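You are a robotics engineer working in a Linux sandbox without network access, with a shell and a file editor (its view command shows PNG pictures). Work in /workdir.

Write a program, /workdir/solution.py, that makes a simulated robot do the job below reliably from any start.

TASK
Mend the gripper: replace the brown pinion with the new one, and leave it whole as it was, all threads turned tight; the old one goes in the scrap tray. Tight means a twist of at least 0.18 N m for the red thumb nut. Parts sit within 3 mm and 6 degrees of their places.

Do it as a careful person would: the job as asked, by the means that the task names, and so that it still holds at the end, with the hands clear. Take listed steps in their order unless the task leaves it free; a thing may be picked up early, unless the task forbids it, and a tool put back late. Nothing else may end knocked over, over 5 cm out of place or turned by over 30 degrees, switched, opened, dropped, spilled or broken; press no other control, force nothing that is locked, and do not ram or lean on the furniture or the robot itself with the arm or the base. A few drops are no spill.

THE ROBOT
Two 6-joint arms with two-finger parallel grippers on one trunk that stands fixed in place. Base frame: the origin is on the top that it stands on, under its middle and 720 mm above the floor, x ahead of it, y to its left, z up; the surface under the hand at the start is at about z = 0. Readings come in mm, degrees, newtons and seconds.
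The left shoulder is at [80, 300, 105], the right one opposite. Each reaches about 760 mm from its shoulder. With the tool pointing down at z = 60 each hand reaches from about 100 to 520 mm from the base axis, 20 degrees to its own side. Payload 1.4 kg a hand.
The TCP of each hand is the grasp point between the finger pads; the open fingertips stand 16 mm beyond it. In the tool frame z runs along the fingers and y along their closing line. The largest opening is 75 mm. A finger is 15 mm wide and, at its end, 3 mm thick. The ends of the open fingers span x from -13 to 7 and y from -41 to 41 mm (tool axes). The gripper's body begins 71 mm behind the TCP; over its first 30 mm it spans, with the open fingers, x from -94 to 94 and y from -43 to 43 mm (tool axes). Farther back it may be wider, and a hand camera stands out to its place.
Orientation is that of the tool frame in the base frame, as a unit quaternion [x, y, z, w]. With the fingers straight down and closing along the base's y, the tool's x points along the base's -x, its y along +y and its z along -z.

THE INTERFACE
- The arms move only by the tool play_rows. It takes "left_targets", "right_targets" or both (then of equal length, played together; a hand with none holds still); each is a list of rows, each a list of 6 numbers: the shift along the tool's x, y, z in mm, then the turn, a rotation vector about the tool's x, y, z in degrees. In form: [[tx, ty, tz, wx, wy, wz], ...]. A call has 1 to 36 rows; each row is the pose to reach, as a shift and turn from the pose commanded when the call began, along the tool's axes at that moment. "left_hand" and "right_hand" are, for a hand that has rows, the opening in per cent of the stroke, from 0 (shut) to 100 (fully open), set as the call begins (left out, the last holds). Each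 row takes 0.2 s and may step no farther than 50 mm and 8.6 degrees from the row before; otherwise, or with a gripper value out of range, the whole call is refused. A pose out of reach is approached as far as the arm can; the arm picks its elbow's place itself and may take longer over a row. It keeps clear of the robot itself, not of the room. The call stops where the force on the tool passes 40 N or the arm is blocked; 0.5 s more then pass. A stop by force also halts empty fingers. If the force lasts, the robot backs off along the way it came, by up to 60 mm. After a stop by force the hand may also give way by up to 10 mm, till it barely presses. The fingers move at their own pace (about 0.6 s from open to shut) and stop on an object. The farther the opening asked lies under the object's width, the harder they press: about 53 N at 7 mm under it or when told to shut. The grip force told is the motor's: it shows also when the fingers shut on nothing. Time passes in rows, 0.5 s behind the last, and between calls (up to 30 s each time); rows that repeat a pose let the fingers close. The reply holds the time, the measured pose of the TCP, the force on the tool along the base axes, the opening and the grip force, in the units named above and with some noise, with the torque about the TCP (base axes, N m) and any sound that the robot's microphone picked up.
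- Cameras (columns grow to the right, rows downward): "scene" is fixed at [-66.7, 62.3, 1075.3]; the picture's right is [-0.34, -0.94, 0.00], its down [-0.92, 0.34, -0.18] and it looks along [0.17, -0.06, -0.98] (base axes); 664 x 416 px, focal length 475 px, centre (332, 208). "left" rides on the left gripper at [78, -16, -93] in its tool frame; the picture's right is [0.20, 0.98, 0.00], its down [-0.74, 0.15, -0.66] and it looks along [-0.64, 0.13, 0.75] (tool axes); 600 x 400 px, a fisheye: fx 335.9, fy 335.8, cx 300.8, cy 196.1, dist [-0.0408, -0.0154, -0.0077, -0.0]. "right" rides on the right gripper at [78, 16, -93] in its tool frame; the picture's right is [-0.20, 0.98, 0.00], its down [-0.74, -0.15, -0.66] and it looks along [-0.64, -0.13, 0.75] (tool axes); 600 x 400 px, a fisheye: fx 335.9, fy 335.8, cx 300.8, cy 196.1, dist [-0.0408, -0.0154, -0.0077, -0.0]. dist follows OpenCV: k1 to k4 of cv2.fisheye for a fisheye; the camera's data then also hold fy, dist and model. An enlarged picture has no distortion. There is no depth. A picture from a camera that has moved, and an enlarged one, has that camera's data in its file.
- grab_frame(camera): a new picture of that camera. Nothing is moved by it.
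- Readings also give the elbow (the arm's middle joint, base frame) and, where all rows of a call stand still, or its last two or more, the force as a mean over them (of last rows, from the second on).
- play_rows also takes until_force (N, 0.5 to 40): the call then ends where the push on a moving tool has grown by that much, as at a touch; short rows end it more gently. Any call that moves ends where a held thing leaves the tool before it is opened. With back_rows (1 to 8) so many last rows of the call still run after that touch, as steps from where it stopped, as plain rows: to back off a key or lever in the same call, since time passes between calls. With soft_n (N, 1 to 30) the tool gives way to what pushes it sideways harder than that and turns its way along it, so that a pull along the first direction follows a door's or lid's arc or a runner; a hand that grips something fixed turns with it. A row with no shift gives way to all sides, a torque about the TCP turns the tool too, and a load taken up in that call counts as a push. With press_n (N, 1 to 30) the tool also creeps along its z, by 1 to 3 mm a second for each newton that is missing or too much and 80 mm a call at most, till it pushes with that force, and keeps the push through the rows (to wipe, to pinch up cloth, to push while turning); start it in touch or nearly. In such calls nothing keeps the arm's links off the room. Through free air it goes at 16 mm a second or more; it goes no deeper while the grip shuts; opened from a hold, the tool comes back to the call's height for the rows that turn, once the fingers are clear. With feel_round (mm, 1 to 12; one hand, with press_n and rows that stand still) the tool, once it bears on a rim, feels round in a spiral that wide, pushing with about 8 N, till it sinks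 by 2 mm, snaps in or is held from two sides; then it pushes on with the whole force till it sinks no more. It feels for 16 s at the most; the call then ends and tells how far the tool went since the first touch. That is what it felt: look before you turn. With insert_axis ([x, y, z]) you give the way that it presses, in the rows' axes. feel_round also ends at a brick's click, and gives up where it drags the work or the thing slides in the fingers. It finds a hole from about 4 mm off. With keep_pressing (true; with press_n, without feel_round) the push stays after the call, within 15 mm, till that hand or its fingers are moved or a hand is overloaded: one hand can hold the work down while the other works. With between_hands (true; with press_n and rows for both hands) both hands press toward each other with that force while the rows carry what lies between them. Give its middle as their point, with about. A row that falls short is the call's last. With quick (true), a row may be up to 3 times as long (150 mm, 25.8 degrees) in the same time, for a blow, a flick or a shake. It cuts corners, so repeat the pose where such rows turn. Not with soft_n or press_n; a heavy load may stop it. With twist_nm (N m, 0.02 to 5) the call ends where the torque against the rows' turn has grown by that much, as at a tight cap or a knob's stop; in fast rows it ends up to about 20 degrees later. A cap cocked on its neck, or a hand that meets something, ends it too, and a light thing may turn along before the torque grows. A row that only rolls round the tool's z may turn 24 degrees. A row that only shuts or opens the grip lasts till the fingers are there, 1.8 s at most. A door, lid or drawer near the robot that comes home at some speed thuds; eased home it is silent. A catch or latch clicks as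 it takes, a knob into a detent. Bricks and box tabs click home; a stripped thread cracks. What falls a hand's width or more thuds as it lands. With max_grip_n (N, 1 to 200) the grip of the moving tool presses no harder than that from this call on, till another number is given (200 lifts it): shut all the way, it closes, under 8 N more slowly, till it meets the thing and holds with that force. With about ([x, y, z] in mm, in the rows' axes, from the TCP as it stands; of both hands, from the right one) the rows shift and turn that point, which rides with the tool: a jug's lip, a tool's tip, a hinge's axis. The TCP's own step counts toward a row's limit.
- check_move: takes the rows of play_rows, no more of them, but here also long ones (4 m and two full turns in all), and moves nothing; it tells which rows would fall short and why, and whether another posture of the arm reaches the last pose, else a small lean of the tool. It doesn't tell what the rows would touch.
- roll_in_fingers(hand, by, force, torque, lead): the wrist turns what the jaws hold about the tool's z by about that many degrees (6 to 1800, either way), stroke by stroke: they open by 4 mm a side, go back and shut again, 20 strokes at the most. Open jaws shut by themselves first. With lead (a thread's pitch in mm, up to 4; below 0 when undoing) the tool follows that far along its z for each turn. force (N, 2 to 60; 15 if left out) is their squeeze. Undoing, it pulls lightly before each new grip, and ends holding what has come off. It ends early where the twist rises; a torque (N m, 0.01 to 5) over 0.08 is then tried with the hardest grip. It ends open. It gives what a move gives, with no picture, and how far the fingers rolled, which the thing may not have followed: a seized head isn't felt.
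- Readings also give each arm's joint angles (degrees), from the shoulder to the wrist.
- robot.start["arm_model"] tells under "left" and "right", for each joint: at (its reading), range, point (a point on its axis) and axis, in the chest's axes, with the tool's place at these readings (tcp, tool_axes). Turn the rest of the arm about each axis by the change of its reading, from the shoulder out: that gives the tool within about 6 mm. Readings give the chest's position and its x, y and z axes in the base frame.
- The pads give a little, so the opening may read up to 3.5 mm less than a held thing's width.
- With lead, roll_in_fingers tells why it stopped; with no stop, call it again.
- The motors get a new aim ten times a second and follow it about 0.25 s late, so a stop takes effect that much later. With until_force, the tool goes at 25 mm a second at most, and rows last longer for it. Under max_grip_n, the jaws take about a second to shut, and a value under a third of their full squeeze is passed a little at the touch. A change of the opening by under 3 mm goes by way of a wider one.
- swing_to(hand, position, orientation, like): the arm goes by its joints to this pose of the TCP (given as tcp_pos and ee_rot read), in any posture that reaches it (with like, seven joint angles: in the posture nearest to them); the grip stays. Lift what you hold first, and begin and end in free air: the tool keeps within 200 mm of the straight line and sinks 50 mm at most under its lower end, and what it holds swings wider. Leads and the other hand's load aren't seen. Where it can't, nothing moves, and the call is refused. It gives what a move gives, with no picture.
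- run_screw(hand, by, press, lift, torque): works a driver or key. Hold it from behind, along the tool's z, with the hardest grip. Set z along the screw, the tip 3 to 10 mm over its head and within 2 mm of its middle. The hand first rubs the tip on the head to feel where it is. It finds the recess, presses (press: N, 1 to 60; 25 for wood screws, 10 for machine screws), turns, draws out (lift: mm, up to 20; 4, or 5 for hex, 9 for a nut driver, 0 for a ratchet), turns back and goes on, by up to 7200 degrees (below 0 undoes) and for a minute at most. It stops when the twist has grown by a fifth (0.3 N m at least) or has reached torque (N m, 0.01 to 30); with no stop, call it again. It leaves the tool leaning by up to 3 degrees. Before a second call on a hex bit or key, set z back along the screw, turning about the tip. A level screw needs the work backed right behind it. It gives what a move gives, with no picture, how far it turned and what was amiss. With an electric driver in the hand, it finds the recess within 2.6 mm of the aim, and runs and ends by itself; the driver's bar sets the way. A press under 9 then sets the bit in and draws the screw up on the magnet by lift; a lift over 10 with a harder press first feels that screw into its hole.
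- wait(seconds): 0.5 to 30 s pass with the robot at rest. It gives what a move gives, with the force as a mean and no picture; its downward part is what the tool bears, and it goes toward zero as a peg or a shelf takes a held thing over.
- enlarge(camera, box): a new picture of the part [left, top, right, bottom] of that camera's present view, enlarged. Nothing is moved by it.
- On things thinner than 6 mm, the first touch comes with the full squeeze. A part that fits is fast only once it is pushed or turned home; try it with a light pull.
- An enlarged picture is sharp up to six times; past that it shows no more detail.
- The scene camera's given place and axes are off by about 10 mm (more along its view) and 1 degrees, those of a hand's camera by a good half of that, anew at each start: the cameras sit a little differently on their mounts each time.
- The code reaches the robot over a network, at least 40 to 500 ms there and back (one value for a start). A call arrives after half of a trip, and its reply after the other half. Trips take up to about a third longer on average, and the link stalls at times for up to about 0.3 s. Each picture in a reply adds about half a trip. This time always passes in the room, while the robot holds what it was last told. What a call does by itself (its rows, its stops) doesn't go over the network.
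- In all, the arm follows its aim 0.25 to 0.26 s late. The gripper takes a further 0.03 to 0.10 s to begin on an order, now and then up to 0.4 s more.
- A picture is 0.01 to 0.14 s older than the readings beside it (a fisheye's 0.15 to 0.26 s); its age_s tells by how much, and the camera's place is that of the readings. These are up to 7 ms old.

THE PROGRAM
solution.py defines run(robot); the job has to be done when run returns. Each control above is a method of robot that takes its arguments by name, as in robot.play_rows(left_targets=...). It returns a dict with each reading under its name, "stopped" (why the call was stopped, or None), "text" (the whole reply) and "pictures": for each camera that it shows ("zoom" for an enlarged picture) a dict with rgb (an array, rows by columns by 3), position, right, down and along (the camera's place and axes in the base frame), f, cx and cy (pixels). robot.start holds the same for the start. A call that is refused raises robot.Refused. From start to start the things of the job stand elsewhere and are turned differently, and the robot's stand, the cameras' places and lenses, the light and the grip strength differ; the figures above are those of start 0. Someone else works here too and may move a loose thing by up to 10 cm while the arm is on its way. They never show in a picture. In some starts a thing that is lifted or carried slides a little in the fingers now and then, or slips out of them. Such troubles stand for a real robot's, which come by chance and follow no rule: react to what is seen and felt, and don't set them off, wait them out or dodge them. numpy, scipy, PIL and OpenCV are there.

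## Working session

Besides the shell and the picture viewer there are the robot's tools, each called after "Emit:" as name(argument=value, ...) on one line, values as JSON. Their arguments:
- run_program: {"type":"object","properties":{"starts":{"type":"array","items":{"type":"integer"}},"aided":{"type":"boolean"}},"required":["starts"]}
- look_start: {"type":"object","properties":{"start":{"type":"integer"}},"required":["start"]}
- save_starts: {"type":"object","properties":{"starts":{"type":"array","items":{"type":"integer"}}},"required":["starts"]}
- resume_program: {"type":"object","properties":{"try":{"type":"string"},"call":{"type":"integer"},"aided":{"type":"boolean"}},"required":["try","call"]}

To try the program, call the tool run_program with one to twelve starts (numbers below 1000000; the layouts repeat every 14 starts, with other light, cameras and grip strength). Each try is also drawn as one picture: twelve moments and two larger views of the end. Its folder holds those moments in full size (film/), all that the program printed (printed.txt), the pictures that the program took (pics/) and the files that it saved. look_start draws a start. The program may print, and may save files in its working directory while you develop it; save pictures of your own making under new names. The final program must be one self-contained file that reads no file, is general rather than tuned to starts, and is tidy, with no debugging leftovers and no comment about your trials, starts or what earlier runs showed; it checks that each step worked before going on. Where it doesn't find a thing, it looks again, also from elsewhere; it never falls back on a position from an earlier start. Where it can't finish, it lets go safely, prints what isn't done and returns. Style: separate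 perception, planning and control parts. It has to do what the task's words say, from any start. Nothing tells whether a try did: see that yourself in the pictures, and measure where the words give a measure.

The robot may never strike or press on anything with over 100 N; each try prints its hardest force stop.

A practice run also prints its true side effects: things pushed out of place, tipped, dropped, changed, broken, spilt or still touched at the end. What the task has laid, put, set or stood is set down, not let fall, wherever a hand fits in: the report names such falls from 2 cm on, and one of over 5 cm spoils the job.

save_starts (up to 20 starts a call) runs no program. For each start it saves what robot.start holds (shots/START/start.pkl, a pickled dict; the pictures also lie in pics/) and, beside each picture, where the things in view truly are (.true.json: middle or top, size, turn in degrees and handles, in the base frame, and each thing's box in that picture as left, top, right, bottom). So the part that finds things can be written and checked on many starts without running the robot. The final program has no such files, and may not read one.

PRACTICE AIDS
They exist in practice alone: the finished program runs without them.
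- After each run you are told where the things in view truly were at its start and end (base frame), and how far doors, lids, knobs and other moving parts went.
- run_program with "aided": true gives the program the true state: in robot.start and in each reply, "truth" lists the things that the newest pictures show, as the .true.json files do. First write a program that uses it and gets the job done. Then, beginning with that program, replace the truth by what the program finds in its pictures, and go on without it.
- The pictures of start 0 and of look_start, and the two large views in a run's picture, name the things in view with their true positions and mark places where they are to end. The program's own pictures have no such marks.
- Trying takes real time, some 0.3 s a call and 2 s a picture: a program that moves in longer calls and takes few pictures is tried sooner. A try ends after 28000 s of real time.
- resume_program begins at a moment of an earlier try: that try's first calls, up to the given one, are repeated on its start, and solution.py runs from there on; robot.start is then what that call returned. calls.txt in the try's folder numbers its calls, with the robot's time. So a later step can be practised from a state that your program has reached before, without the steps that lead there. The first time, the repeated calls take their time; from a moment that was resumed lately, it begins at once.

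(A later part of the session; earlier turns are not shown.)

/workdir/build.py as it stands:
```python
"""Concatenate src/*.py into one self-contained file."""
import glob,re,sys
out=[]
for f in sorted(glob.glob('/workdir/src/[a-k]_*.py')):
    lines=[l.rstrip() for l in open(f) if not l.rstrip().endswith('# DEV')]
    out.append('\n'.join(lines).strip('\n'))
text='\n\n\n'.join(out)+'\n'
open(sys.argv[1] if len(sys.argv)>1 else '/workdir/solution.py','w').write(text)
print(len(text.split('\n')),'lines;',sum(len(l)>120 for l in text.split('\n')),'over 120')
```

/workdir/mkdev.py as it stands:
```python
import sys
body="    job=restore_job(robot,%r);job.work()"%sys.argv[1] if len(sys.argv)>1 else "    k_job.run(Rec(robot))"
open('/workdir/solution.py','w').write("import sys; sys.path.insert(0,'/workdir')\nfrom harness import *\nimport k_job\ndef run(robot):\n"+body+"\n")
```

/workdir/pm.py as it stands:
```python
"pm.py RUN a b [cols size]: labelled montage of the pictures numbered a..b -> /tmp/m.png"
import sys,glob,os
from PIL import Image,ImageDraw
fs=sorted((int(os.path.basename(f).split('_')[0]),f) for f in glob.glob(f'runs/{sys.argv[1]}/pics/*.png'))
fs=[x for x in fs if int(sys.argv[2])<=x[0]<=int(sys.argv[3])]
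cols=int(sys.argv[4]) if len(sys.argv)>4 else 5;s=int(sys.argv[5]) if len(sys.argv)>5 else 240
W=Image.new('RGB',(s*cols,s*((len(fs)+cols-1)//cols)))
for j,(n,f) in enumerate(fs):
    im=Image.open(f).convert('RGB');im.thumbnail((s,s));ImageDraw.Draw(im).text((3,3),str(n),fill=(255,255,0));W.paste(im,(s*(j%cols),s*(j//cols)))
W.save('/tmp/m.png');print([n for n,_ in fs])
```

View /tmp/m.png

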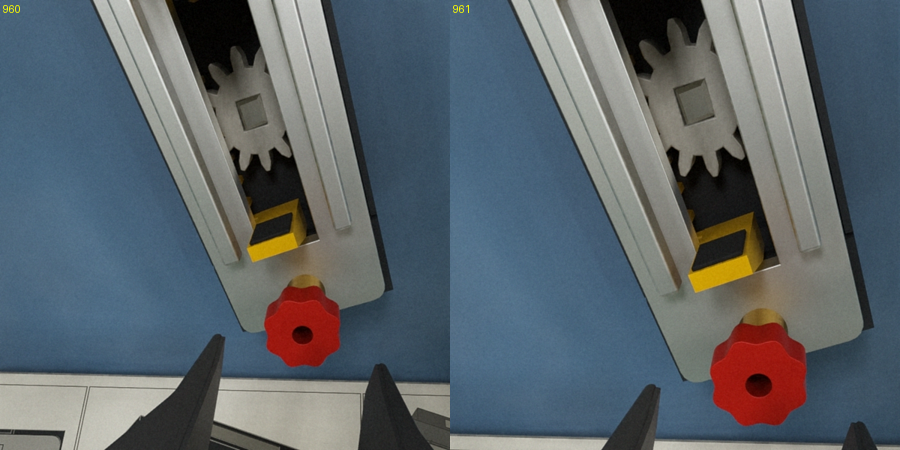

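```bash
cd /workdir && python pm.py 035_start113 925 952 4 300
```

```text
[927, 930, 933, 936, 939, 942, 946, 949, 952]
```

View /tmp/m.png

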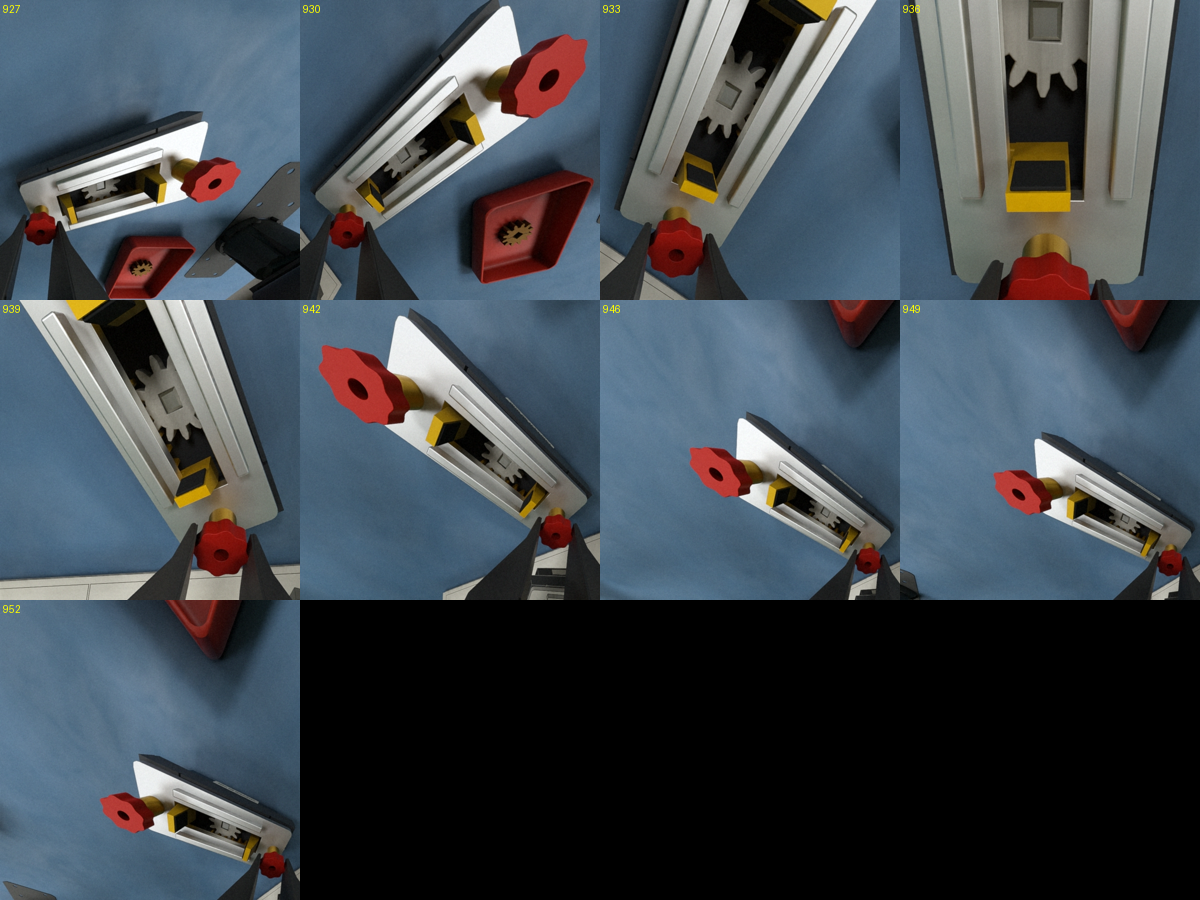

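```bash
cd /workdir && python build.py /tmp/sol.py && python /tmp/unused.py; python mkdev.py; cat solution.py; cat ev.sh; df -h /workdir | tail -1
```

```text
2878 lines; 0 over 120
def __add__
undefined set()
import sys; sys.path.insert(0,'/workdir')
from harness import *
import k_job
def run(robot):
    k_job.run(Rec(robot))
#!/bin/bash
# ev.sh PREFIX : events of a batch
for d in runs/$1*; do echo "--- ${d#runs/}"; grep -h '!!\|DROP\|Traceback' $d/log.txt | cut -d'|' -f1,2 | sed 's/(the readings.*//; s/!! setback//' | cut -c1-130 | uniq -c | sed 's/^ *//'; done
/dev/vda        252G   27G   55G  34% /
```

Emit:
run_program(starts=[114,116,122,123,124,110,112,128,136,137,138,140], aided=true)

```text
start 114: the program ran to its end; ended at 1233 s after 821 calls; force stops 0; side effects: none; picture: runs/036_start114/film.png
truly, at the start (base frame, mm): gripper body middle [71.0, -521.0, 31.0], turned -91.0 degrees; new pinion middle [-45.0, -566.0, 5.0], turned -111.0 degrees; yellow jaw middle [82.0, -508.0, 52.0], turned -91.0 degrees; yellow jaw middle [60.0, -533.0, 52.0], turned 89.0 degrees; slotted cover middle [71.0, -521.0, 53.0], turned -91.0 degrees; red thumb nut middle [71.0, -463.0, 69.0], turned -91.0 degrees; red thumb nut middle [70.0, -579.0, 69.0], turned -91.0 degrees; grip scrap top [233.0, -145.0, 4.0], turned -86.0 degrees; leaflet middle [429.0, -351.0, 133.0], turned -100.0 degrees; scrap tray middle [233.0, -145.0, 14.0], turned -86.0 degrees
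truly, at the end (base frame, mm): gripper body middle [75.0, -519.0, 31.0], turned -91.0 degrees; new pinion middle [75.0, -519.0, 33.0], turned 177.0 degrees; yellow jaw middle [86.0, -508.0, 52.0], turned -91.0 degrees; yellow jaw middle [64.0, -531.0, 52.0], turned 89.0 degrees; slotted cover middle [75.0, -520.0, 53.0], turned -91.0 degrees; red thumb nut middle [76.0, -461.0, 69.0], turned -171.0 degrees; red thumb nut middle [74.0, -577.0, 69.0], turned -172.0 degrees; brown pinion middle [231.0, -146.0, 9.0], turned 109.0 degrees; grip scrap top [233.0, -145.0, 4.0], turned -86.0 degrees; leaflet middle [429.0, -351.0, 133.0], turned -100.0 degrees; scrap tray middle [233.0, -145.0, 14.0], turned -86.0 degrees
A thumb nut is turned tight, with a twist of 0.43 N m as read.
A thumb nut is turned tight, with a twist of 0.37 N m as read.
The gripper is mended, and the brown pinion is in the scrap tray.

start 116: the program ran to its end; ended at 1205 s after 833 calls; force stops 0; side effects: none; picture: runs/036_start116/film.png
truly, at the start (base frame, mm): gripper body middle [217.0, -350.0, 31.0], turned -118.0 degrees; new pinion middle [235.0, -560.0, 5.0], turned -5.0 degrees; yellow jaw middle [233.0, -345.0, 52.0], turned -118.0 degrees; yellow jaw middle [202.0, -356.0, 52.0], turned 62.0 degrees; slotted cover middle [217.0, -350.0, 53.0], turned -118.0 degrees; red thumb nut middle [245.0, -299.0, 69.0], turned -118.0 degrees; red thumb nut middle [190.0, -401.0, 69.0], turned -118.0 degrees; brown pinion middle [217.0, -350.0, 33.0], turned -118.0 degrees; leaflet middle [451.0, -411.0, 133.0], turned -80.0 degrees; scrap tray middle [115.0, 76.0, 14.0], turned -83.0 degrees
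truly, at the end (base frame, mm): gripper body middle [213.0, -348.0, 31.0], turned -127.0 degrees; new pinion middle [213.0, -348.0, 33.0], turned 50.0 degrees; yellow jaw middle [229.0, -346.0, 52.0], turned -128.0 degrees; yellow jaw middle [197.0, -350.0, 52.0], turned 53.0 degrees; slotted cover middle [214.0, -348.0, 53.0], turned -128.0 degrees; red thumb nut middle [248.0, -302.0, 69.0], turned 155.0 degrees; red thumb nut middle [178.0, -394.0, 69.0], turned -74.0 degrees; leaflet middle [451.0, -411.0, 133.0], turned -80.0 degrees; scrap tray middle [115.0, 76.0, 14.0], turned -83.0 degrees
A thumb nut is turned tight, with a twist of 0.39 N m as read.
A thumb nut is turned tight, with a twist of 0.37 N m as read.
The gripper is mended, and the brown pinion is in the scrap tray.

start 122: the program ran to its end; ended at 1183 s after 837 calls; force stops 0; side effects: none; picture: runs/036_start122/film.png
truly, at the start (base frame, mm): gripper body middle [109.0, -530.0, 31.0], turned -35.0 degrees; new pinion middle [26.0, -690.0, 5.0], turned -105.0 degrees; yellow jaw middle [105.0, -513.0, 52.0], turned -35.0 degrees; yellow jaw middle [113.0, -546.0, 52.0], turned 145.0 degrees; slotted cover middle [109.0, -530.0, 53.0], turned -35.0 degrees; red thumb nut middle [62.0, -496.0, 69.0], turned -35.0 degrees; red thumb nut middle [156.0, -563.0, 69.0], turned -35.0 degrees; grip scrap top [282.0, -97.0, 4.0], turned -85.0 degrees; leaflet middle [381.0, -438.0, 133.0], turned -104.0 degrees; scrap tray middle [282.0, -97.0, 14.0], turned -85.0 degrees
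truly, at the end (base frame, mm): gripper body middle [116.0, -521.0, 31.0], turned -39.0 degrees; new pinion middle [116.0, -521.0, 33.0], turned -131.0 degrees; yellow jaw middle [114.0, -505.0, 52.0], turned -39.0 degrees; yellow jaw middle [118.0, -537.0, 52.0], turned 141.0 degrees; slotted cover middle [116.0, -522.0, 53.0], turned -39.0 degrees; red thumb nut middle [71.0, -485.0, 69.0], turned -115.0 degrees; red thumb nut middle [161.0, -558.0, 69.0], turned -121.0 degrees; brown pinion middle [282.0, -98.0, 9.0], turned 110.0 degrees; grip scrap top [282.0, -97.0, 4.0], turned -85.0 degrees; leaflet middle [381.0, -438.0, 133.0], turned -104.0 degrees; scrap tray middle [282.0, -97.0, 14.0], turned -85.0 degrees
A thumb nut is turned tight, with a twist of 0.36 N m as read.
A thumb nut is turned tight, with a twist of 0.39 N m as read.
The gripper is mended, and the brown pinion is in the scrap tray.

start 123: the program ran to its end; ended at 1293 s after 806 calls; force stops 0; side effects: none; picture: runs/036_start123/film.png
truly, at the start (base frame, mm): gripper body middle [203.0, 215.0, 31.0], turned -95.0 degrees; new pinion middle [95.0, 134.0, 5.0], turned -104.0 degrees; yellow jaw middle [215.0, 227.0, 52.0], turned -95.0 degrees; yellow jaw middle [191.0, 204.0, 52.0], turned 85.0 degrees; slotted cover middle [203.0, 215.0, 53.0], turned -95.0 degrees; red thumb nut middle [207.0, 273.0, 69.0], turned -95.0 degrees; red thumb nut middle [198.0, 158.0, 69.0], turned -95.0 degrees; brown pinion middle [203.0, 215.0, 33.0], turned -95.0 degrees; grip scrap top [156.0, 456.0, 4.0], turned -113.0 degrees; leaflet middle [430.0, 294.0, 133.0], turned -69.0 degrees; scrap tray middle [156.0, 456.0, 14.0], turned -113.0 degrees
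truly, at the end (base frame, mm): gripper body middle [206.0, 218.0, 31.0], turned -89.0 degrees; new pinion middle [206.0, 218.0, 33.0], turned 0.0 degrees; yellow jaw middle [217.0, 230.0, 52.0], turned -89.0 degrees; yellow jaw middle [195.0, 206.0, 52.0], turned 91.0 degrees; slotted cover middle [205.0, 218.0, 53.0], turned -89.0 degrees; red thumb nut middle [204.0, 276.0, 69.0], turned -169.0 degrees; red thumb nut middle [207.0, 160.0, 69.0], turned -164.0 degrees; brown pinion middle [156.0, 456.0, 9.0], turned -8.0 degrees; grip scrap top [156.0, 456.0, 4.0], turned -113.0 degrees; leaflet middle [430.0, 294.0, 133.0], turned -69.0 degrees; scrap tray middle [156.0, 456.0, 14.0], turned -113.0 degrees
A thumb nut is turned tight, with a twist of 0.34 N m as read.
A thumb nut is turned tight, with a twist of 0.35 N m as read.
The gripper is mended, and the brown pinion is in the scrap tray.

start 124: the program ran to its end; ended at 1282 s after 858 calls; force stops 0; side effects: none; picture: runs/036_start124/film.png
truly, at the start (base frame, mm): gripper body middle [179.0, 201.0, 31.0], turned -80.0 degrees; yellow jaw middle [188.0, 216.0, 52.0], turned -80.0 degrees; yellow jaw middle [171.0, 187.0, 52.0], turned 100.0 degrees; slotted cover middle [179.0, 201.0, 53.0], turned -80.0 degrees; red thumb nut middle [169.0, 258.0, 69.0], turned -80.0 degrees; red thumb nut middle [190.0, 144.0, 69.0], turned -80.0 degrees; brown pinion middle [179.0, 201.0, 33.0], turned -80.0 degrees; grip scrap top [238.0, 420.0, 4.0], turned -132.0 degrees; scrap tray middle [238.0, 420.0, 14.0], turned -132.0 degrees; leaflet middle [487.0, 369.0, 133.0], turned -104.0 degrees
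truly, at the end (base frame, mm): gripper body middle [208.0, 188.0, 31.0], turned -76.0 degrees; new pinion middle [208.0, 188.0, 33.0], turned 101.0 degrees; yellow jaw middle [216.0, 201.0, 52.0], turned -76.0 degrees; yellow jaw middle [200.0, 174.0, 52.0], turned 104.0 degrees; slotted cover middle [208.0, 188.0, 53.0], turned -76.0 degrees; red thumb nut middle [194.0, 244.0, 69.0], turned -111.0 degrees; red thumb nut middle [222.0, 131.0, 69.0], turned -153.0 degrees; brown pinion middle [236.0, 419.0, 9.0], turned -27.0 degrees; grip scrap top [238.0, 419.0, 4.0], turned -132.0 degrees; scrap tray middle [238.0, 419.0, 14.0], turned -132.0 degrees; leaflet middle [487.0, 369.0, 133.0], turned -104.0 degrees
A setback while trying to put in the cover: the arm stopped (stopped in row 4 (left hand): the held thing left the tool; the commanded pose is now the measured one).
A thumb nut is turned tight, with a twist of 0.31 N m as read.
A thumb nut is turned tight, with a twist of 0.34 N m as read.
The gripper is mended, and the brown pinion is in the scrap tray.

start 110: the program ran to its end; ended at 1337 s after 846 calls; force stops 0; side effects: none; picture: runs/036_start110/film.png
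truly, at the start (base frame, mm): gripper body middle [179.0, 201.0, 31.0], turned -80.0 degrees; new pinion middle [119.0, 66.0, 5.0], turned 21.0 degrees; yellow jaw middle [188.0, 216.0, 52.0], turned -80.0 degrees; yellow jaw middle [171.0, 187.0, 52.0], turned 100.0 degrees; slotted cover middle [179.0, 201.0, 53.0], turned -80.0 degrees; red thumb nut middle [169.0, 258.0, 69.0], turned -80.0 degrees; red thumb nut middle [190.0, 144.0, 69.0], turned -80.0 degrees; brown pinion middle [179.0, 201.0, 33.0], turned -80.0 degrees; grip scrap top [238.0, 420.0, 4.0], turned -132.0 degrees; scrap tray middle [238.0, 420.0, 14.0], turned -132.0 degrees; leaflet middle [487.0, 369.0, 133.0], turned -104.0 degrees
truly, at the end (base frame, mm): gripper body middle [201.0, 184.0, 31.0], turned -79.0 degrees; new pinion middle [201.0, 184.0, 33.0], turned 100.0 degrees; yellow jaw middle [209.0, 198.0, 52.0], turned -80.0 degrees; yellow jaw middle [193.0, 170.0, 52.0], turned 101.0 degrees; slotted cover middle [201.0, 184.0, 53.0], turned -79.0 degrees; red thumb nut middle [190.0, 241.0, 69.0], turned 155.0 degrees; red thumb nut middle [212.0, 127.0, 69.0], turned -113.0 degrees; brown pinion middle [238.0, 419.0, 9.0], turned -28.0 degrees; grip scrap top [238.0, 420.0, 4.0], turned -132.0 degrees; scrap tray middle [238.0, 420.0, 14.0], turned -132.0 degrees; leaflet middle [487.0, 369.0, 133.0], turned -104.0 degrees
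A thumb nut is turned tight, with a twist of 0.32 N m as read.
A thumb nut is turned tight, with a twist of 0.38 N m as read.
The gripper is mended, and the brown pinion is in the scrap tray.

start 112: the program ran to its end; ended at 1529 s after 977 calls; force stops 0; side effects: none; picture: runs/036_start112/film.png
truly, at the start (base frame, mm): gripper body middle [198.0, -205.0, 31.0], turned -2.0 degrees; new pinion middle [49.0, -535.0, 5.0], turned 100.0 degrees; yellow jaw middle [186.0, -194.0, 52.0], turned -2.0 degrees; yellow jaw middle [210.0, -217.0, 52.0], turned 178.0 degrees; slotted cover middle [198.0, -205.0, 53.0], turned -2.0 degrees; red thumb nut middle [140.0, -203.0, 69.0], turned -2.0 degrees; red thumb nut middle [256.0, -208.0, 69.0], turned -2.0 degrees; brown pinion middle [198.0, -205.0, 33.0], turned -2.0 degrees; grip scrap top [112.0, 156.0, 4.0], turned -83.0 degrees; leaflet middle [486.0, -97.0, 133.0], turned -103.0 degrees; scrap tray middle [112.0, 156.0, 14.0], turned -83.0 degrees
truly, at the end (base frame, mm): gripper body middle [214.0, -190.0, 31.0], turned 3.0 degrees; new pinion middle [214.0, -190.0, 33.0], turned -90.0 degrees; yellow jaw middle [201.0, -180.0, 52.0], turned 3.0 degrees; yellow jaw middle [225.0, -201.0, 52.0], turned -177.0 degrees; slotted cover middle [213.0, -190.0, 53.0], turned 3.0 degrees; red thumb nut middle [156.0, -193.0, 69.0], turned -80.0 degrees; red thumb nut middle [272.0, -186.0, 69.0], turned -79.0 degrees; brown pinion middle [118.0, 158.0, 9.0], turned -99.0 degrees; grip scrap top [112.0, 158.0, 4.0], turned -83.0 degrees; leaflet middle [486.0, -97.0, 133.0], turned -103.0 degrees; scrap tray middle [112.0, 158.0, 14.0], turned -83.0 degrees
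A thumb nut is turned tight, with a twist of 0.42 N m as read.
A thumb nut is turned tight, with a twist of 0.34 N m as read.
The gripper is mended, and the brown pinion is in the scrap tray.

start 128: the program ran to its end; ended at 1284 s after 852 calls; force stops 0; side effects: none; picture: runs/036_start128/film.png
truly, at the start (base frame, mm): gripper body middle [71.0, -521.0, 31.0], turned -91.0 degrees; new pinion middle [-45.0, -566.0, 5.0], turned -111.0 degrees; yellow jaw middle [82.0, -508.0, 52.0], turned -91.0 degrees; yellow jaw middle [60.0, -533.0, 52.0], turned 89.0 degrees; slotted cover middle [71.0, -521.0, 53.0], turned -91.0 degrees; red thumb nut middle [71.0, -463.0, 69.0], turned -91.0 degrees; red thumb nut middle [70.0, -579.0, 69.0], turned -91.0 degrees; brown pinion middle [71.0, -521.0, 33.0], turned -91.0 degrees; grip scrap top [233.0, -145.0, 4.0], turned -86.0 degrees; leaflet middle [429.0, -351.0, 133.0], turned -100.0 degrees; scrap tray middle [233.0, -145.0, 14.0], turned -86.0 degrees
truly, at the end (base frame, mm): gripper body middle [78.0, -516.0, 31.0], turned -90.0 degrees; new pinion middle [78.0, -516.0, 33.0], turned 177.0 degrees; yellow jaw middle [89.0, -503.0, 52.0], turned -90.0 degrees; yellow jaw middle [67.0, -527.0, 52.0], turned 89.0 degrees; slotted cover middle [79.0, -515.0, 53.0], turned -90.0 degrees; red thumb nut middle [79.0, -458.0, 69.0], turned -169.0 degrees; red thumb nut middle [78.0, -574.0, 69.0], turned -174.0 degrees; brown pinion middle [233.0, -145.0, 9.0], turned 109.0 degrees; grip scrap top [233.0, -145.0, 4.0], turned -86.0 degrees; leaflet middle [429.0, -351.0, 133.0], turned -100.0 degrees; scrap tray middle [233.0, -145.0, 14.0], turned -86.0 degrees
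A thumb nut is turned tight, with a twist of 0.41 N m as read.
A thumb nut is turned tight, with a twist of 0.46 N m as read.
The gripper is mended, and the brown pinion is in the scrap tray.

start 136: the program ran to its end; ended at 1245 s after 841 calls; force stops 0; side effects: none; picture: runs/036_start136/film.png
truly, at the start (base frame, mm): gripper body middle [109.0, -530.0, 31.0], turned -35.0 degrees; new pinion middle [26.0, -690.0, 5.0], turned -105.0 degrees; yellow jaw middle [105.0, -513.0, 52.0], turned -35.0 degrees; yellow jaw middle [113.0, -546.0, 52.0], turned 145.0 degrees; slotted cover middle [109.0, -530.0, 53.0], turned -35.0 degrees; red thumb nut middle [62.0, -496.0, 69.0], turned -35.0 degrees; red thumb nut middle [156.0, -563.0, 69.0], turned -35.0 degrees; grip scrap top [282.0, -97.0, 4.0], turned -85.0 degrees; leaflet middle [381.0, -438.0, 133.0], turned -104.0 degrees; scrap tray middle [282.0, -97.0, 14.0], turned -85.0 degrees
truly, at the end (base frame, mm): gripper body middle [116.0, -523.0, 31.0], turned -42.0 degrees; new pinion middle [116.0, -523.0, 33.0], turned -133.0 degrees; yellow jaw middle [115.0, -507.0, 52.0], turned -42.0 degrees; yellow jaw middle [118.0, -540.0, 52.0], turned 137.0 degrees; slotted cover middle [116.0, -523.0, 53.0], turned -43.0 degrees; red thumb nut middle [74.0, -484.0, 69.0], turned -127.0 degrees; red thumb nut middle [159.0, -563.0, 69.0], turned -78.0 degrees; leaflet middle [381.0, -438.0, 133.0], turned -104.0 degrees; scrap tray middle [282.0, -97.0, 14.0], turned -85.0 degrees
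A thumb nut is turned tight, with a twist of 0.43 N m as read.
A thumb nut is turned tight, with a twist of 0.36 N m as read.
The gripper is mended, and the brown pinion is in the scrap tray.

start 137: the program ran to its end; ended at 1338 s after 822 calls; force stops 0; side effects: none; picture: runs/036_start137/film.png
truly, at the start (base frame, mm): gripper body middle [203.0, 215.0, 31.0], turned -95.0 degrees; new pinion middle [95.0, 134.0, 5.0], turned -104.0 degrees; yellow jaw middle [215.0, 227.0, 52.0], turned -95.0 degrees; yellow jaw middle [191.0, 204.0, 52.0], turned 85.0 degrees; slotted cover middle [203.0, 215.0, 53.0], turned -95.0 degrees; red thumb nut middle [207.0, 273.0, 69.0], turned -95.0 degrees; red thumb nut middle [198.0, 158.0, 69.0], turned -95.0 degrees; brown pinion middle [203.0, 215.0, 33.0], turned -95.0 degrees; grip scrap top [156.0, 456.0, 4.0], turned -113.0 degrees; leaflet middle [430.0, 294.0, 133.0], turned -69.0 degrees; scrap tray middle [156.0, 456.0, 14.0], turned -113.0 degrees
truly, at the end (base frame, mm): gripper body middle [203.0, 217.0, 31.0], turned -92.0 degrees; new pinion middle [203.0, 217.0, 33.0], turned -5.0 degrees; yellow jaw middle [215.0, 229.0, 52.0], turned -92.0 degrees; yellow jaw middle [192.0, 206.0, 52.0], turned 89.0 degrees; slotted cover middle [203.0, 218.0, 53.0], turned -92.0 degrees; red thumb nut middle [205.0, 275.0, 69.0], turned -168.0 degrees; red thumb nut middle [201.0, 159.0, 69.0], turned -170.0 degrees; brown pinion middle [156.0, 458.0, 9.0], turned -8.0 degrees; grip scrap top [156.0, 456.0, 4.0], turned -113.0 degrees; leaflet middle [430.0, 294.0, 133.0], turned -69.0 degrees; scrap tray middle [156.0, 456.0, 14.0], turned -113.0 degrees
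A thumb nut is turned tight, with a twist of 0.37 N m as read.
A thumb nut is turned tight, with a twist of 0.32 N m as read.
The gripper is mended, and the brown pinion is in the scrap tray.

start 138: the program ran to its end; ended at 1229 s after 837 calls; force stops 0; side effects: none; picture: runs/036_start138/film.png
truly, at the start (base frame, mm): gripper body middle [179.0, 201.0, 31.0], turned -80.0 degrees; new pinion middle [119.0, 66.0, 5.0], turned 21.0 degrees; yellow jaw middle [188.0, 216.0, 52.0], turned -80.0 degrees; yellow jaw middle [171.0, 187.0, 52.0], turned 100.0 degrees; slotted cover middle [179.0, 201.0, 53.0], turned -80.0 degrees; red thumb nut middle [169.0, 258.0, 69.0], turned -80.0 degrees; red thumb nut middle [190.0, 144.0, 69.0], turned -80.0 degrees; brown pinion middle [179.0, 201.0, 33.0], turned -80.0 degrees; grip scrap top [238.0, 420.0, 4.0], turned -132.0 degrees; scrap tray middle [238.0, 420.0, 14.0], turned -132.0 degrees; leaflet middle [487.0, 369.0, 133.0], turned -104.0 degrees
truly, at the end (base frame, mm): gripper body middle [202.0, 185.0, 31.0], turned -82.0 degrees; new pinion middle [202.0, 185.0, 33.0], turned 95.0 degrees; yellow jaw middle [211.0, 199.0, 52.0], turned -82.0 degrees; yellow jaw middle [192.0, 172.0, 52.0], turned 98.0 degrees; slotted cover middle [201.0, 185.0, 53.0], turned -83.0 degrees; red thumb nut middle [194.0, 243.0, 69.0], turned -119.0 degrees; red thumb nut middle [209.0, 128.0, 69.0], turned -159.0 degrees; brown pinion middle [238.0, 418.0, 9.0], turned -27.0 degrees; grip scrap top [238.0, 419.0, 4.0], turned -132.0 degrees; scrap tray middle [238.0, 419.0, 14.0], turned -132.0 degrees; leaflet middle [487.0, 369.0, 133.0], turned -104.0 degrees
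A thumb nut is turned tight, with a twist of 0.38 N m as read.
A thumb nut is turned tight, with a twist of 0.31 N m as read.
The gripper is mended, and the brown pinion is in the scrap tray.

start 140: the program ran to its end; ended at 1430 s after 860 calls; force stops 0; side effects: none; picture: runs/036_start140/film.png
truly, at the start (base frame, mm): gripper body middle [198.0, -205.0, 31.0], turned -2.0 degrees; new pinion middle [49.0, -535.0, 5.0], turned 100.0 degrees; yellow jaw middle [186.0, -194.0, 52.0], turned -2.0 degrees; yellow jaw middle [210.0, -217.0, 52.0], turned 178.0 degrees; slotted cover middle [198.0, -205.0, 53.0], turned -2.0 degrees; red thumb nut middle [140.0, -203.0, 69.0], turned -2.0 degrees; red thumb nut middle [256.0, -208.0, 69.0], turned -2.0 degrees; brown pinion middle [198.0, -205.0, 33.0], turned -2.0 degrees; grip scrap top [112.0, 156.0, 4.0], turned -83.0 degrees; leaflet middle [486.0, -97.0, 133.0], turned -103.0 degrees; scrap tray middle [112.0, 156.0, 14.0], turned -83.0 degrees
truly, at the end (base frame, mm): gripper body middle [213.0, -198.0, 31.0], turned -6.0 degrees; new pinion middle [213.0, -198.0, 33.0], turned -98.0 degrees; yellow jaw middle [203.0, -186.0, 52.0], turned -6.0 degrees; yellow jaw middle [224.0, -210.0, 52.0], turned 173.0 degrees; slotted cover middle [213.0, -198.0, 53.0], turned -6.0 degrees; red thumb nut middle [156.0, -192.0, 69.0], turned -86.0 degrees; red thumb nut middle [271.0, -204.0, 69.0], turned -87.0 degrees; brown pinion middle [111.0, 156.0, 9.0], turned -98.0 degrees; grip scrap top [112.0, 156.0, 4.0], turned -83.0 degrees; leaflet middle [486.0, -97.0, 133.0], turned -103.0 degrees; scrap tray middle [112.0, 156.0, 14.0], turned -83.0 degrees
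A thumb nut is turned tight, with a twist of 0.47 N m as read.
A thumb nut is turned tight, with a twist of 0.32 N m as read.
The gripper is mended, and the brown pinion is in the scrap tray.
```

```bash
cd /workdir; bash ev.sh 036; for d in runs/036*; do echo -n "$d drags $(grep -c DRAGGED $d/log.txt) lowtrack: "; grep -h ' track s' $d/log.txt | awk '{s=substr($3,2)+0; if(s<0.5) printf "%s:%s ", $1,s}'; echo -n " close: "; grep -h 'close gripper s' $d/log.txt | awk '{s=substr($4,2)+0; if(s<0.6) printf "%s:%s ", $1,s}'; echo; done; grep '^==' runs/036_start112/log.txt | cut -d'|' -f1
```

```text
--- 036_start110
--- 036_start112
--- 036_start114
--- 036_start116
--- 036_start122
--- 036_start123
--- 036_start124
1  put in the cover | the arm stopped (stopped in row 4 (left hand): the held thing left the tool; the commanded pose is now the mea
--- 036_start128
--- 036_start136
--- 036_start137
--- 036_start138
--- 036_start140
runs/036_start110 drags 0 lowtrack:  close: 
runs/036_start112 drags 0 lowtrack: #936:0.46  close: 
runs/036_start114 drags 0 lowtrack:  close: 
runs/036_start116 drags 0 lowtrack:  close: 
runs/036_start122 drags 0 lowtrack: #789:0.49  close: #834:0.58 
runs/036_start123 drags 0 lowtrack:  close: #44:0.3 
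runs/036_start124 drags 0 lowtrack:  close: #546:0.51 
runs/036_start128 drags 1 lowtrack:  close: 
runs/036_start136 drags 0 lowtrack: #761:0.47  close: 
runs/036_start137 drags 0 lowtrack:  close: 
runs/036_start138 drags 0 lowtrack:  close: 
runs/036_start140 drags 0 lowtrack:  close: 
== #0 t0 real1 cpu1 mem115 find the gripper, the new pinion and the tray 
== #54 t94 real136 cpu11 mem195 make room round the gripper 
== #74 t129 real210 cpu13 mem195 lay the new pinion ready 
== #76 t129 real212 cpu13 mem195 take out the thumb nut 
== #169 t312 real516 cpu22 mem195 take out the thumb nut 
== #257 t489 real840 cpu31 mem195 take out the cover 
== #292 t536 real896 cpu34 mem210 take out the jaw 
== #324 t580 real950 cpu36 mem210 take out the jaw 
== #355 t622 real1019 cpu38 mem210 take the brown pinion to the tray 
== #392 t670 real1122 cpu45 mem216 put in the new pinion 
== #465 t775 real1301 cpu51 mem216 put in the jaw 
== #536 t865 real1472 cpu58 mem216 put in the jaw 
== #575 t914 real1571 cpu62 mem216 put in the cover 
== #628 t982 real1691 cpu67 mem216 put in the thumb nut 
== #804 t1256 real2331 cpu90 mem216 put in the thumb nut 
```

```bash
cd /workdir && n=$(grep -n '!! setback' runs/036_start124/log.txt | head -1 | cut -d: -f1); sed -n "$((n-14)),$((n+40))p" runs/036_start124/log.txt | cut -c1-260
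```

```text
  #515 held cover s0.80 n436 [ 0.08  0.17 -6.13  0.06  0.83 -0.  ]
  #518 track s0.69 n252 [ 0.72  0.5   0.06 -0.05 -0.01  0.06]
  #518 held cover s0.82 n480 [-0.09 -0.04 -0.17 -0.1   0.05 -0.04]
   settled [ 0.6  -0.76  0.55 -0.17 -0.41 -0.16]
   sink [ 1.1   0.14 -0.01 -0.14 -0.28 -0.02] [ 2.7 -1.4  0.8] body 208,187,31 y-75; pini 208,187,33 y102; jaw 216,202,52 y-75; jaw 200,174,52 y104; cove 207,187,79 y-75; nut 290,279,16 y-76; nut 232,56,16 y-124
   sunk 4.49 
  #527 track s0.71 n291 [-0.35  0.11  0.05 -0.    0.14  0.14]
  #527 held cover s0.84 n481 [-0.1   0.01 -0.03 -0.02  0.41  0.02]
   settled [-0.47 -0.72  0.25 -0.11  0.19 -0.26]
   sink [ 0.11 -1.17  1.2  -0.12 -0.23  0.11] [-0.1 -0.2 -0.2] body 208,187,31 y-75; pini 208,187,33 y102; jaw 216,202,52 y-75; jaw 200,174,52 y105; cove 208,188,63 y-75 t6; nut 290,279,16 y-76; nut 232,56,16 y-124
   sunk 5.70 
   sink [ 0.13 -1.69  0.41 -0.11 -0.25  0.05] [0.3 0.3 1. ] body 208,187,31 y-75; pini 208,187,33 y102; jaw 216,202,52 y-75; jaw 200,174,52 y105; cove 208,188,61 y-75 t6; nut 290,279,16 y-76; nut 232,56,16 y-124
   sink [ 0.24 -0.94  0.7  -0.06 -0.15 -0.32] [1.2 0.5 0.2] body 208,187,31 y-75; pini 208,187,33 y102; jaw 216,202,52 y-75; jaw 200,174,52 y105; cove 208,188,56 y-75 t3; nut 290,279,16 y-76; nut 232,56,16 y-124
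   #537 play_rows stopped in row 4 (left hand): the held thing left the tool; the commanded pose is now the measured one ['stopped in row 4 (left hand): the held thing left the tool; the commanded pose is now the measured one']
!! setback put in the cover | the arm stopped (stopped in row 4 (left hand): the held thing left the tool; the commanded pose is now the measured one) | body 208,187,31 y-75; pini 208,187,33 y102; jaw 216,202,52 y-75; jaw 200,174,52 y105; cove 207,188,53 y-75;
== #537 t815 real1320 cpu70 mem219 put in the cover | body 208,187,31 y-75; pini 208,187,33 y102; jaw 216,202,52 y-75; jaw 200,174,52 y105; cove 207,188,53 y-75; nut 290,279,16 y-76; nut 232,56,16 y-124; pini 236,419,9 y-27; tray 238,419,14 y-132
   #541 check_move None ['every row is in reach']
   #544 check_move None ['every row is in reach']
  #546 close gripper s0.51 n678 [-0.48  0.77 -0.36  1.17 -0.1   0.03]
   merit 0.51 colour 0.57
  #547 close gripper s0.62 n694 [ 0.07  1.2   0.18  0.51 -0.01 -0.14]
   merit 0.62 colour 0.57
   surprise 5
   #548 check_move None ['every row is in reach']
  #550 close cover s0.83 n282 [ 0.23  0.09  0.54  0.09 -0.21  0.15]
   merit 0.83 colour 0.91
   found cover [205.72 184.    45.65] tilt 0 off seat [ 0.23  0.09  0.54  0.09 -0.21  0.15] body 208,187,31 y-75; pini 208,187,33 y102; jaw 216,202,52 y-75; jaw 200,174,52 y105; cove 207,188,53 y-75; nut 290,279,16 y-76; nut 232,56,16 y-124; pini 236,419,9 y-2
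== #550 t826 real1343 cpu72 mem219 put in the cover | body 208,187,31 y-75; pini 208,187,33 y102; jaw 216,202,52 y-75; jaw 200,174,52 y105; cove 207,188,53 y-75; nut 290,279,16 y-76; nut 232,56,16 y-124; pini 236,419,9 y-27; tray 238,419,14 y-132
== #550 t826 real1343 cpu72 mem219 put in the thumb nut | body 208,187,31 y-75; pini 208,187,33 y102; jaw 216,202,52 y-75; jaw 200,174,52 y105; cove 207,188,53 y-75; nut 290,279,16 y-76; nut 232,56,16 y-124; pini 236,419,9 y-27; tray 238,419,14 y-132
   #551 check_move None ['every row is in reach']
   #552 check_move None ['every row is in reach']
   pick thumb nut tilt 0 lean 0 slant 0 width 24 [ 0.  0. 36.]
  #554 close thumb nut s0.84 n235 [-0.21 -1.05 -0.18 -0.13 -0.05 -0.24]
   merit 0.84 colour 0.94
   surprise 0
   close_on [ 0.56 -0.98  0.43 -0.06  0.06  0.05]
  #561 held thumb nut s0.75 n265 [ 0.19  0.05  0.33 -0.28 -0.56 -0.11]
   #562 check_move None ['every row is in reach']
   #563 check_move None ['every row is in reach']
  #566 close gripper s0.67 n659 [ 0.71 -0.67 -1.15 -0.91 -0.27  0.17]
   merit 0.67 colour 0.80
   surprise 28
  #567 held thumb nut s0.74 n268 [ 0.04  0.01  0.02 -0.03 -0.13  0.13]
  #571 track s0.69 n736 [-0.92 -0.19  0.25  0.05  0.3  -0.24]
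  #571 held thumb nut s0.88 n76 [-0.38 -0.38 -0.59 -0.07  0.23 -0.09]
   sink [-0.51 -0.91  0.05 -0.08 -0.04 -0.03] [ 1.1 -2.4  0.6] body 208,187,31 y-75; pini 208,187,33 y102; jaw 216,202,52 y-75; jaw 200,174,52 y105; cove 207,188,53 y-75; nut 290,279,16 y-76; nut 226,136,78 y-120 t1
   sink [-0.47 -0.73 -0.25  0.    0.03 -0.11] [ 3.1 -2.4  2.9] body 208,187,31 y-75; pini 208,187,33 y102; jaw 216,202,52 y-75; jaw 200,174,52 y105; cove 207,188,53 y-75; nut 290,279,16 y-76; nut 226,136,77 y-120 t1
   sink [-0.41 -0.64 -1.5   0.05  0.01 -0.11] [ 3.2 -2.   6.4] body 208,187,31 y-75; pini 208,187,33 y102; jaw 216,202,52 y-75; jaw 200,174,52 y105; cove 207,188,53 y-75; nut 290,279,16 y-76; nut 226,136,77 y-120 t1
   sink [-0.33 -0.79 -2.71  0.2   0.15 -0.13] [ 2.5 -3.4  7.5] body 208,187,31 y-75; pini 208,187,33 y102; jaw 216,202,52 y-75; jaw 200,174,52 y105; cove 207,188,53 y-75; nut 290,279,16 y-76; nut 226,136,77 y-120 t1
   sink [-0.24 -1.   -3.82  0.31  0.27 -0.11] [ 2.3 -2.1  7.4] body 208,187,31 y-75; pini 208,187,33 y102; jaw 216,202,52 y-75; jaw 200,174,52 y105; cove 207,188,53 y-75; nut 290,279,16 y-76; nut 226,136,77 y-120
  #581 track s0.68 n726 [-0.    0.52  0.12  0.13 -0.08  0.06]
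  #581 held thumb nut s0.87 n75 [ 0.01 -0.09  0.04 -0.23  0.06  0.49]
   depth error 0.37
   settled [-0.26  0.13  0.36 -0.06 -0.01 -0.04]
   sink [-0.33  0.55 -2.19  0.4   0.15  0.24] [ 3.1 -4.1  5.6] body 208,187,31 y-75; pini 208,187,33 y102; jaw 216,202,52 y-75; jaw 200,173,52 y105; cove 207,187,53 y-75; nut 290,279,16 y-76; nut 222,131,75 y-121
```

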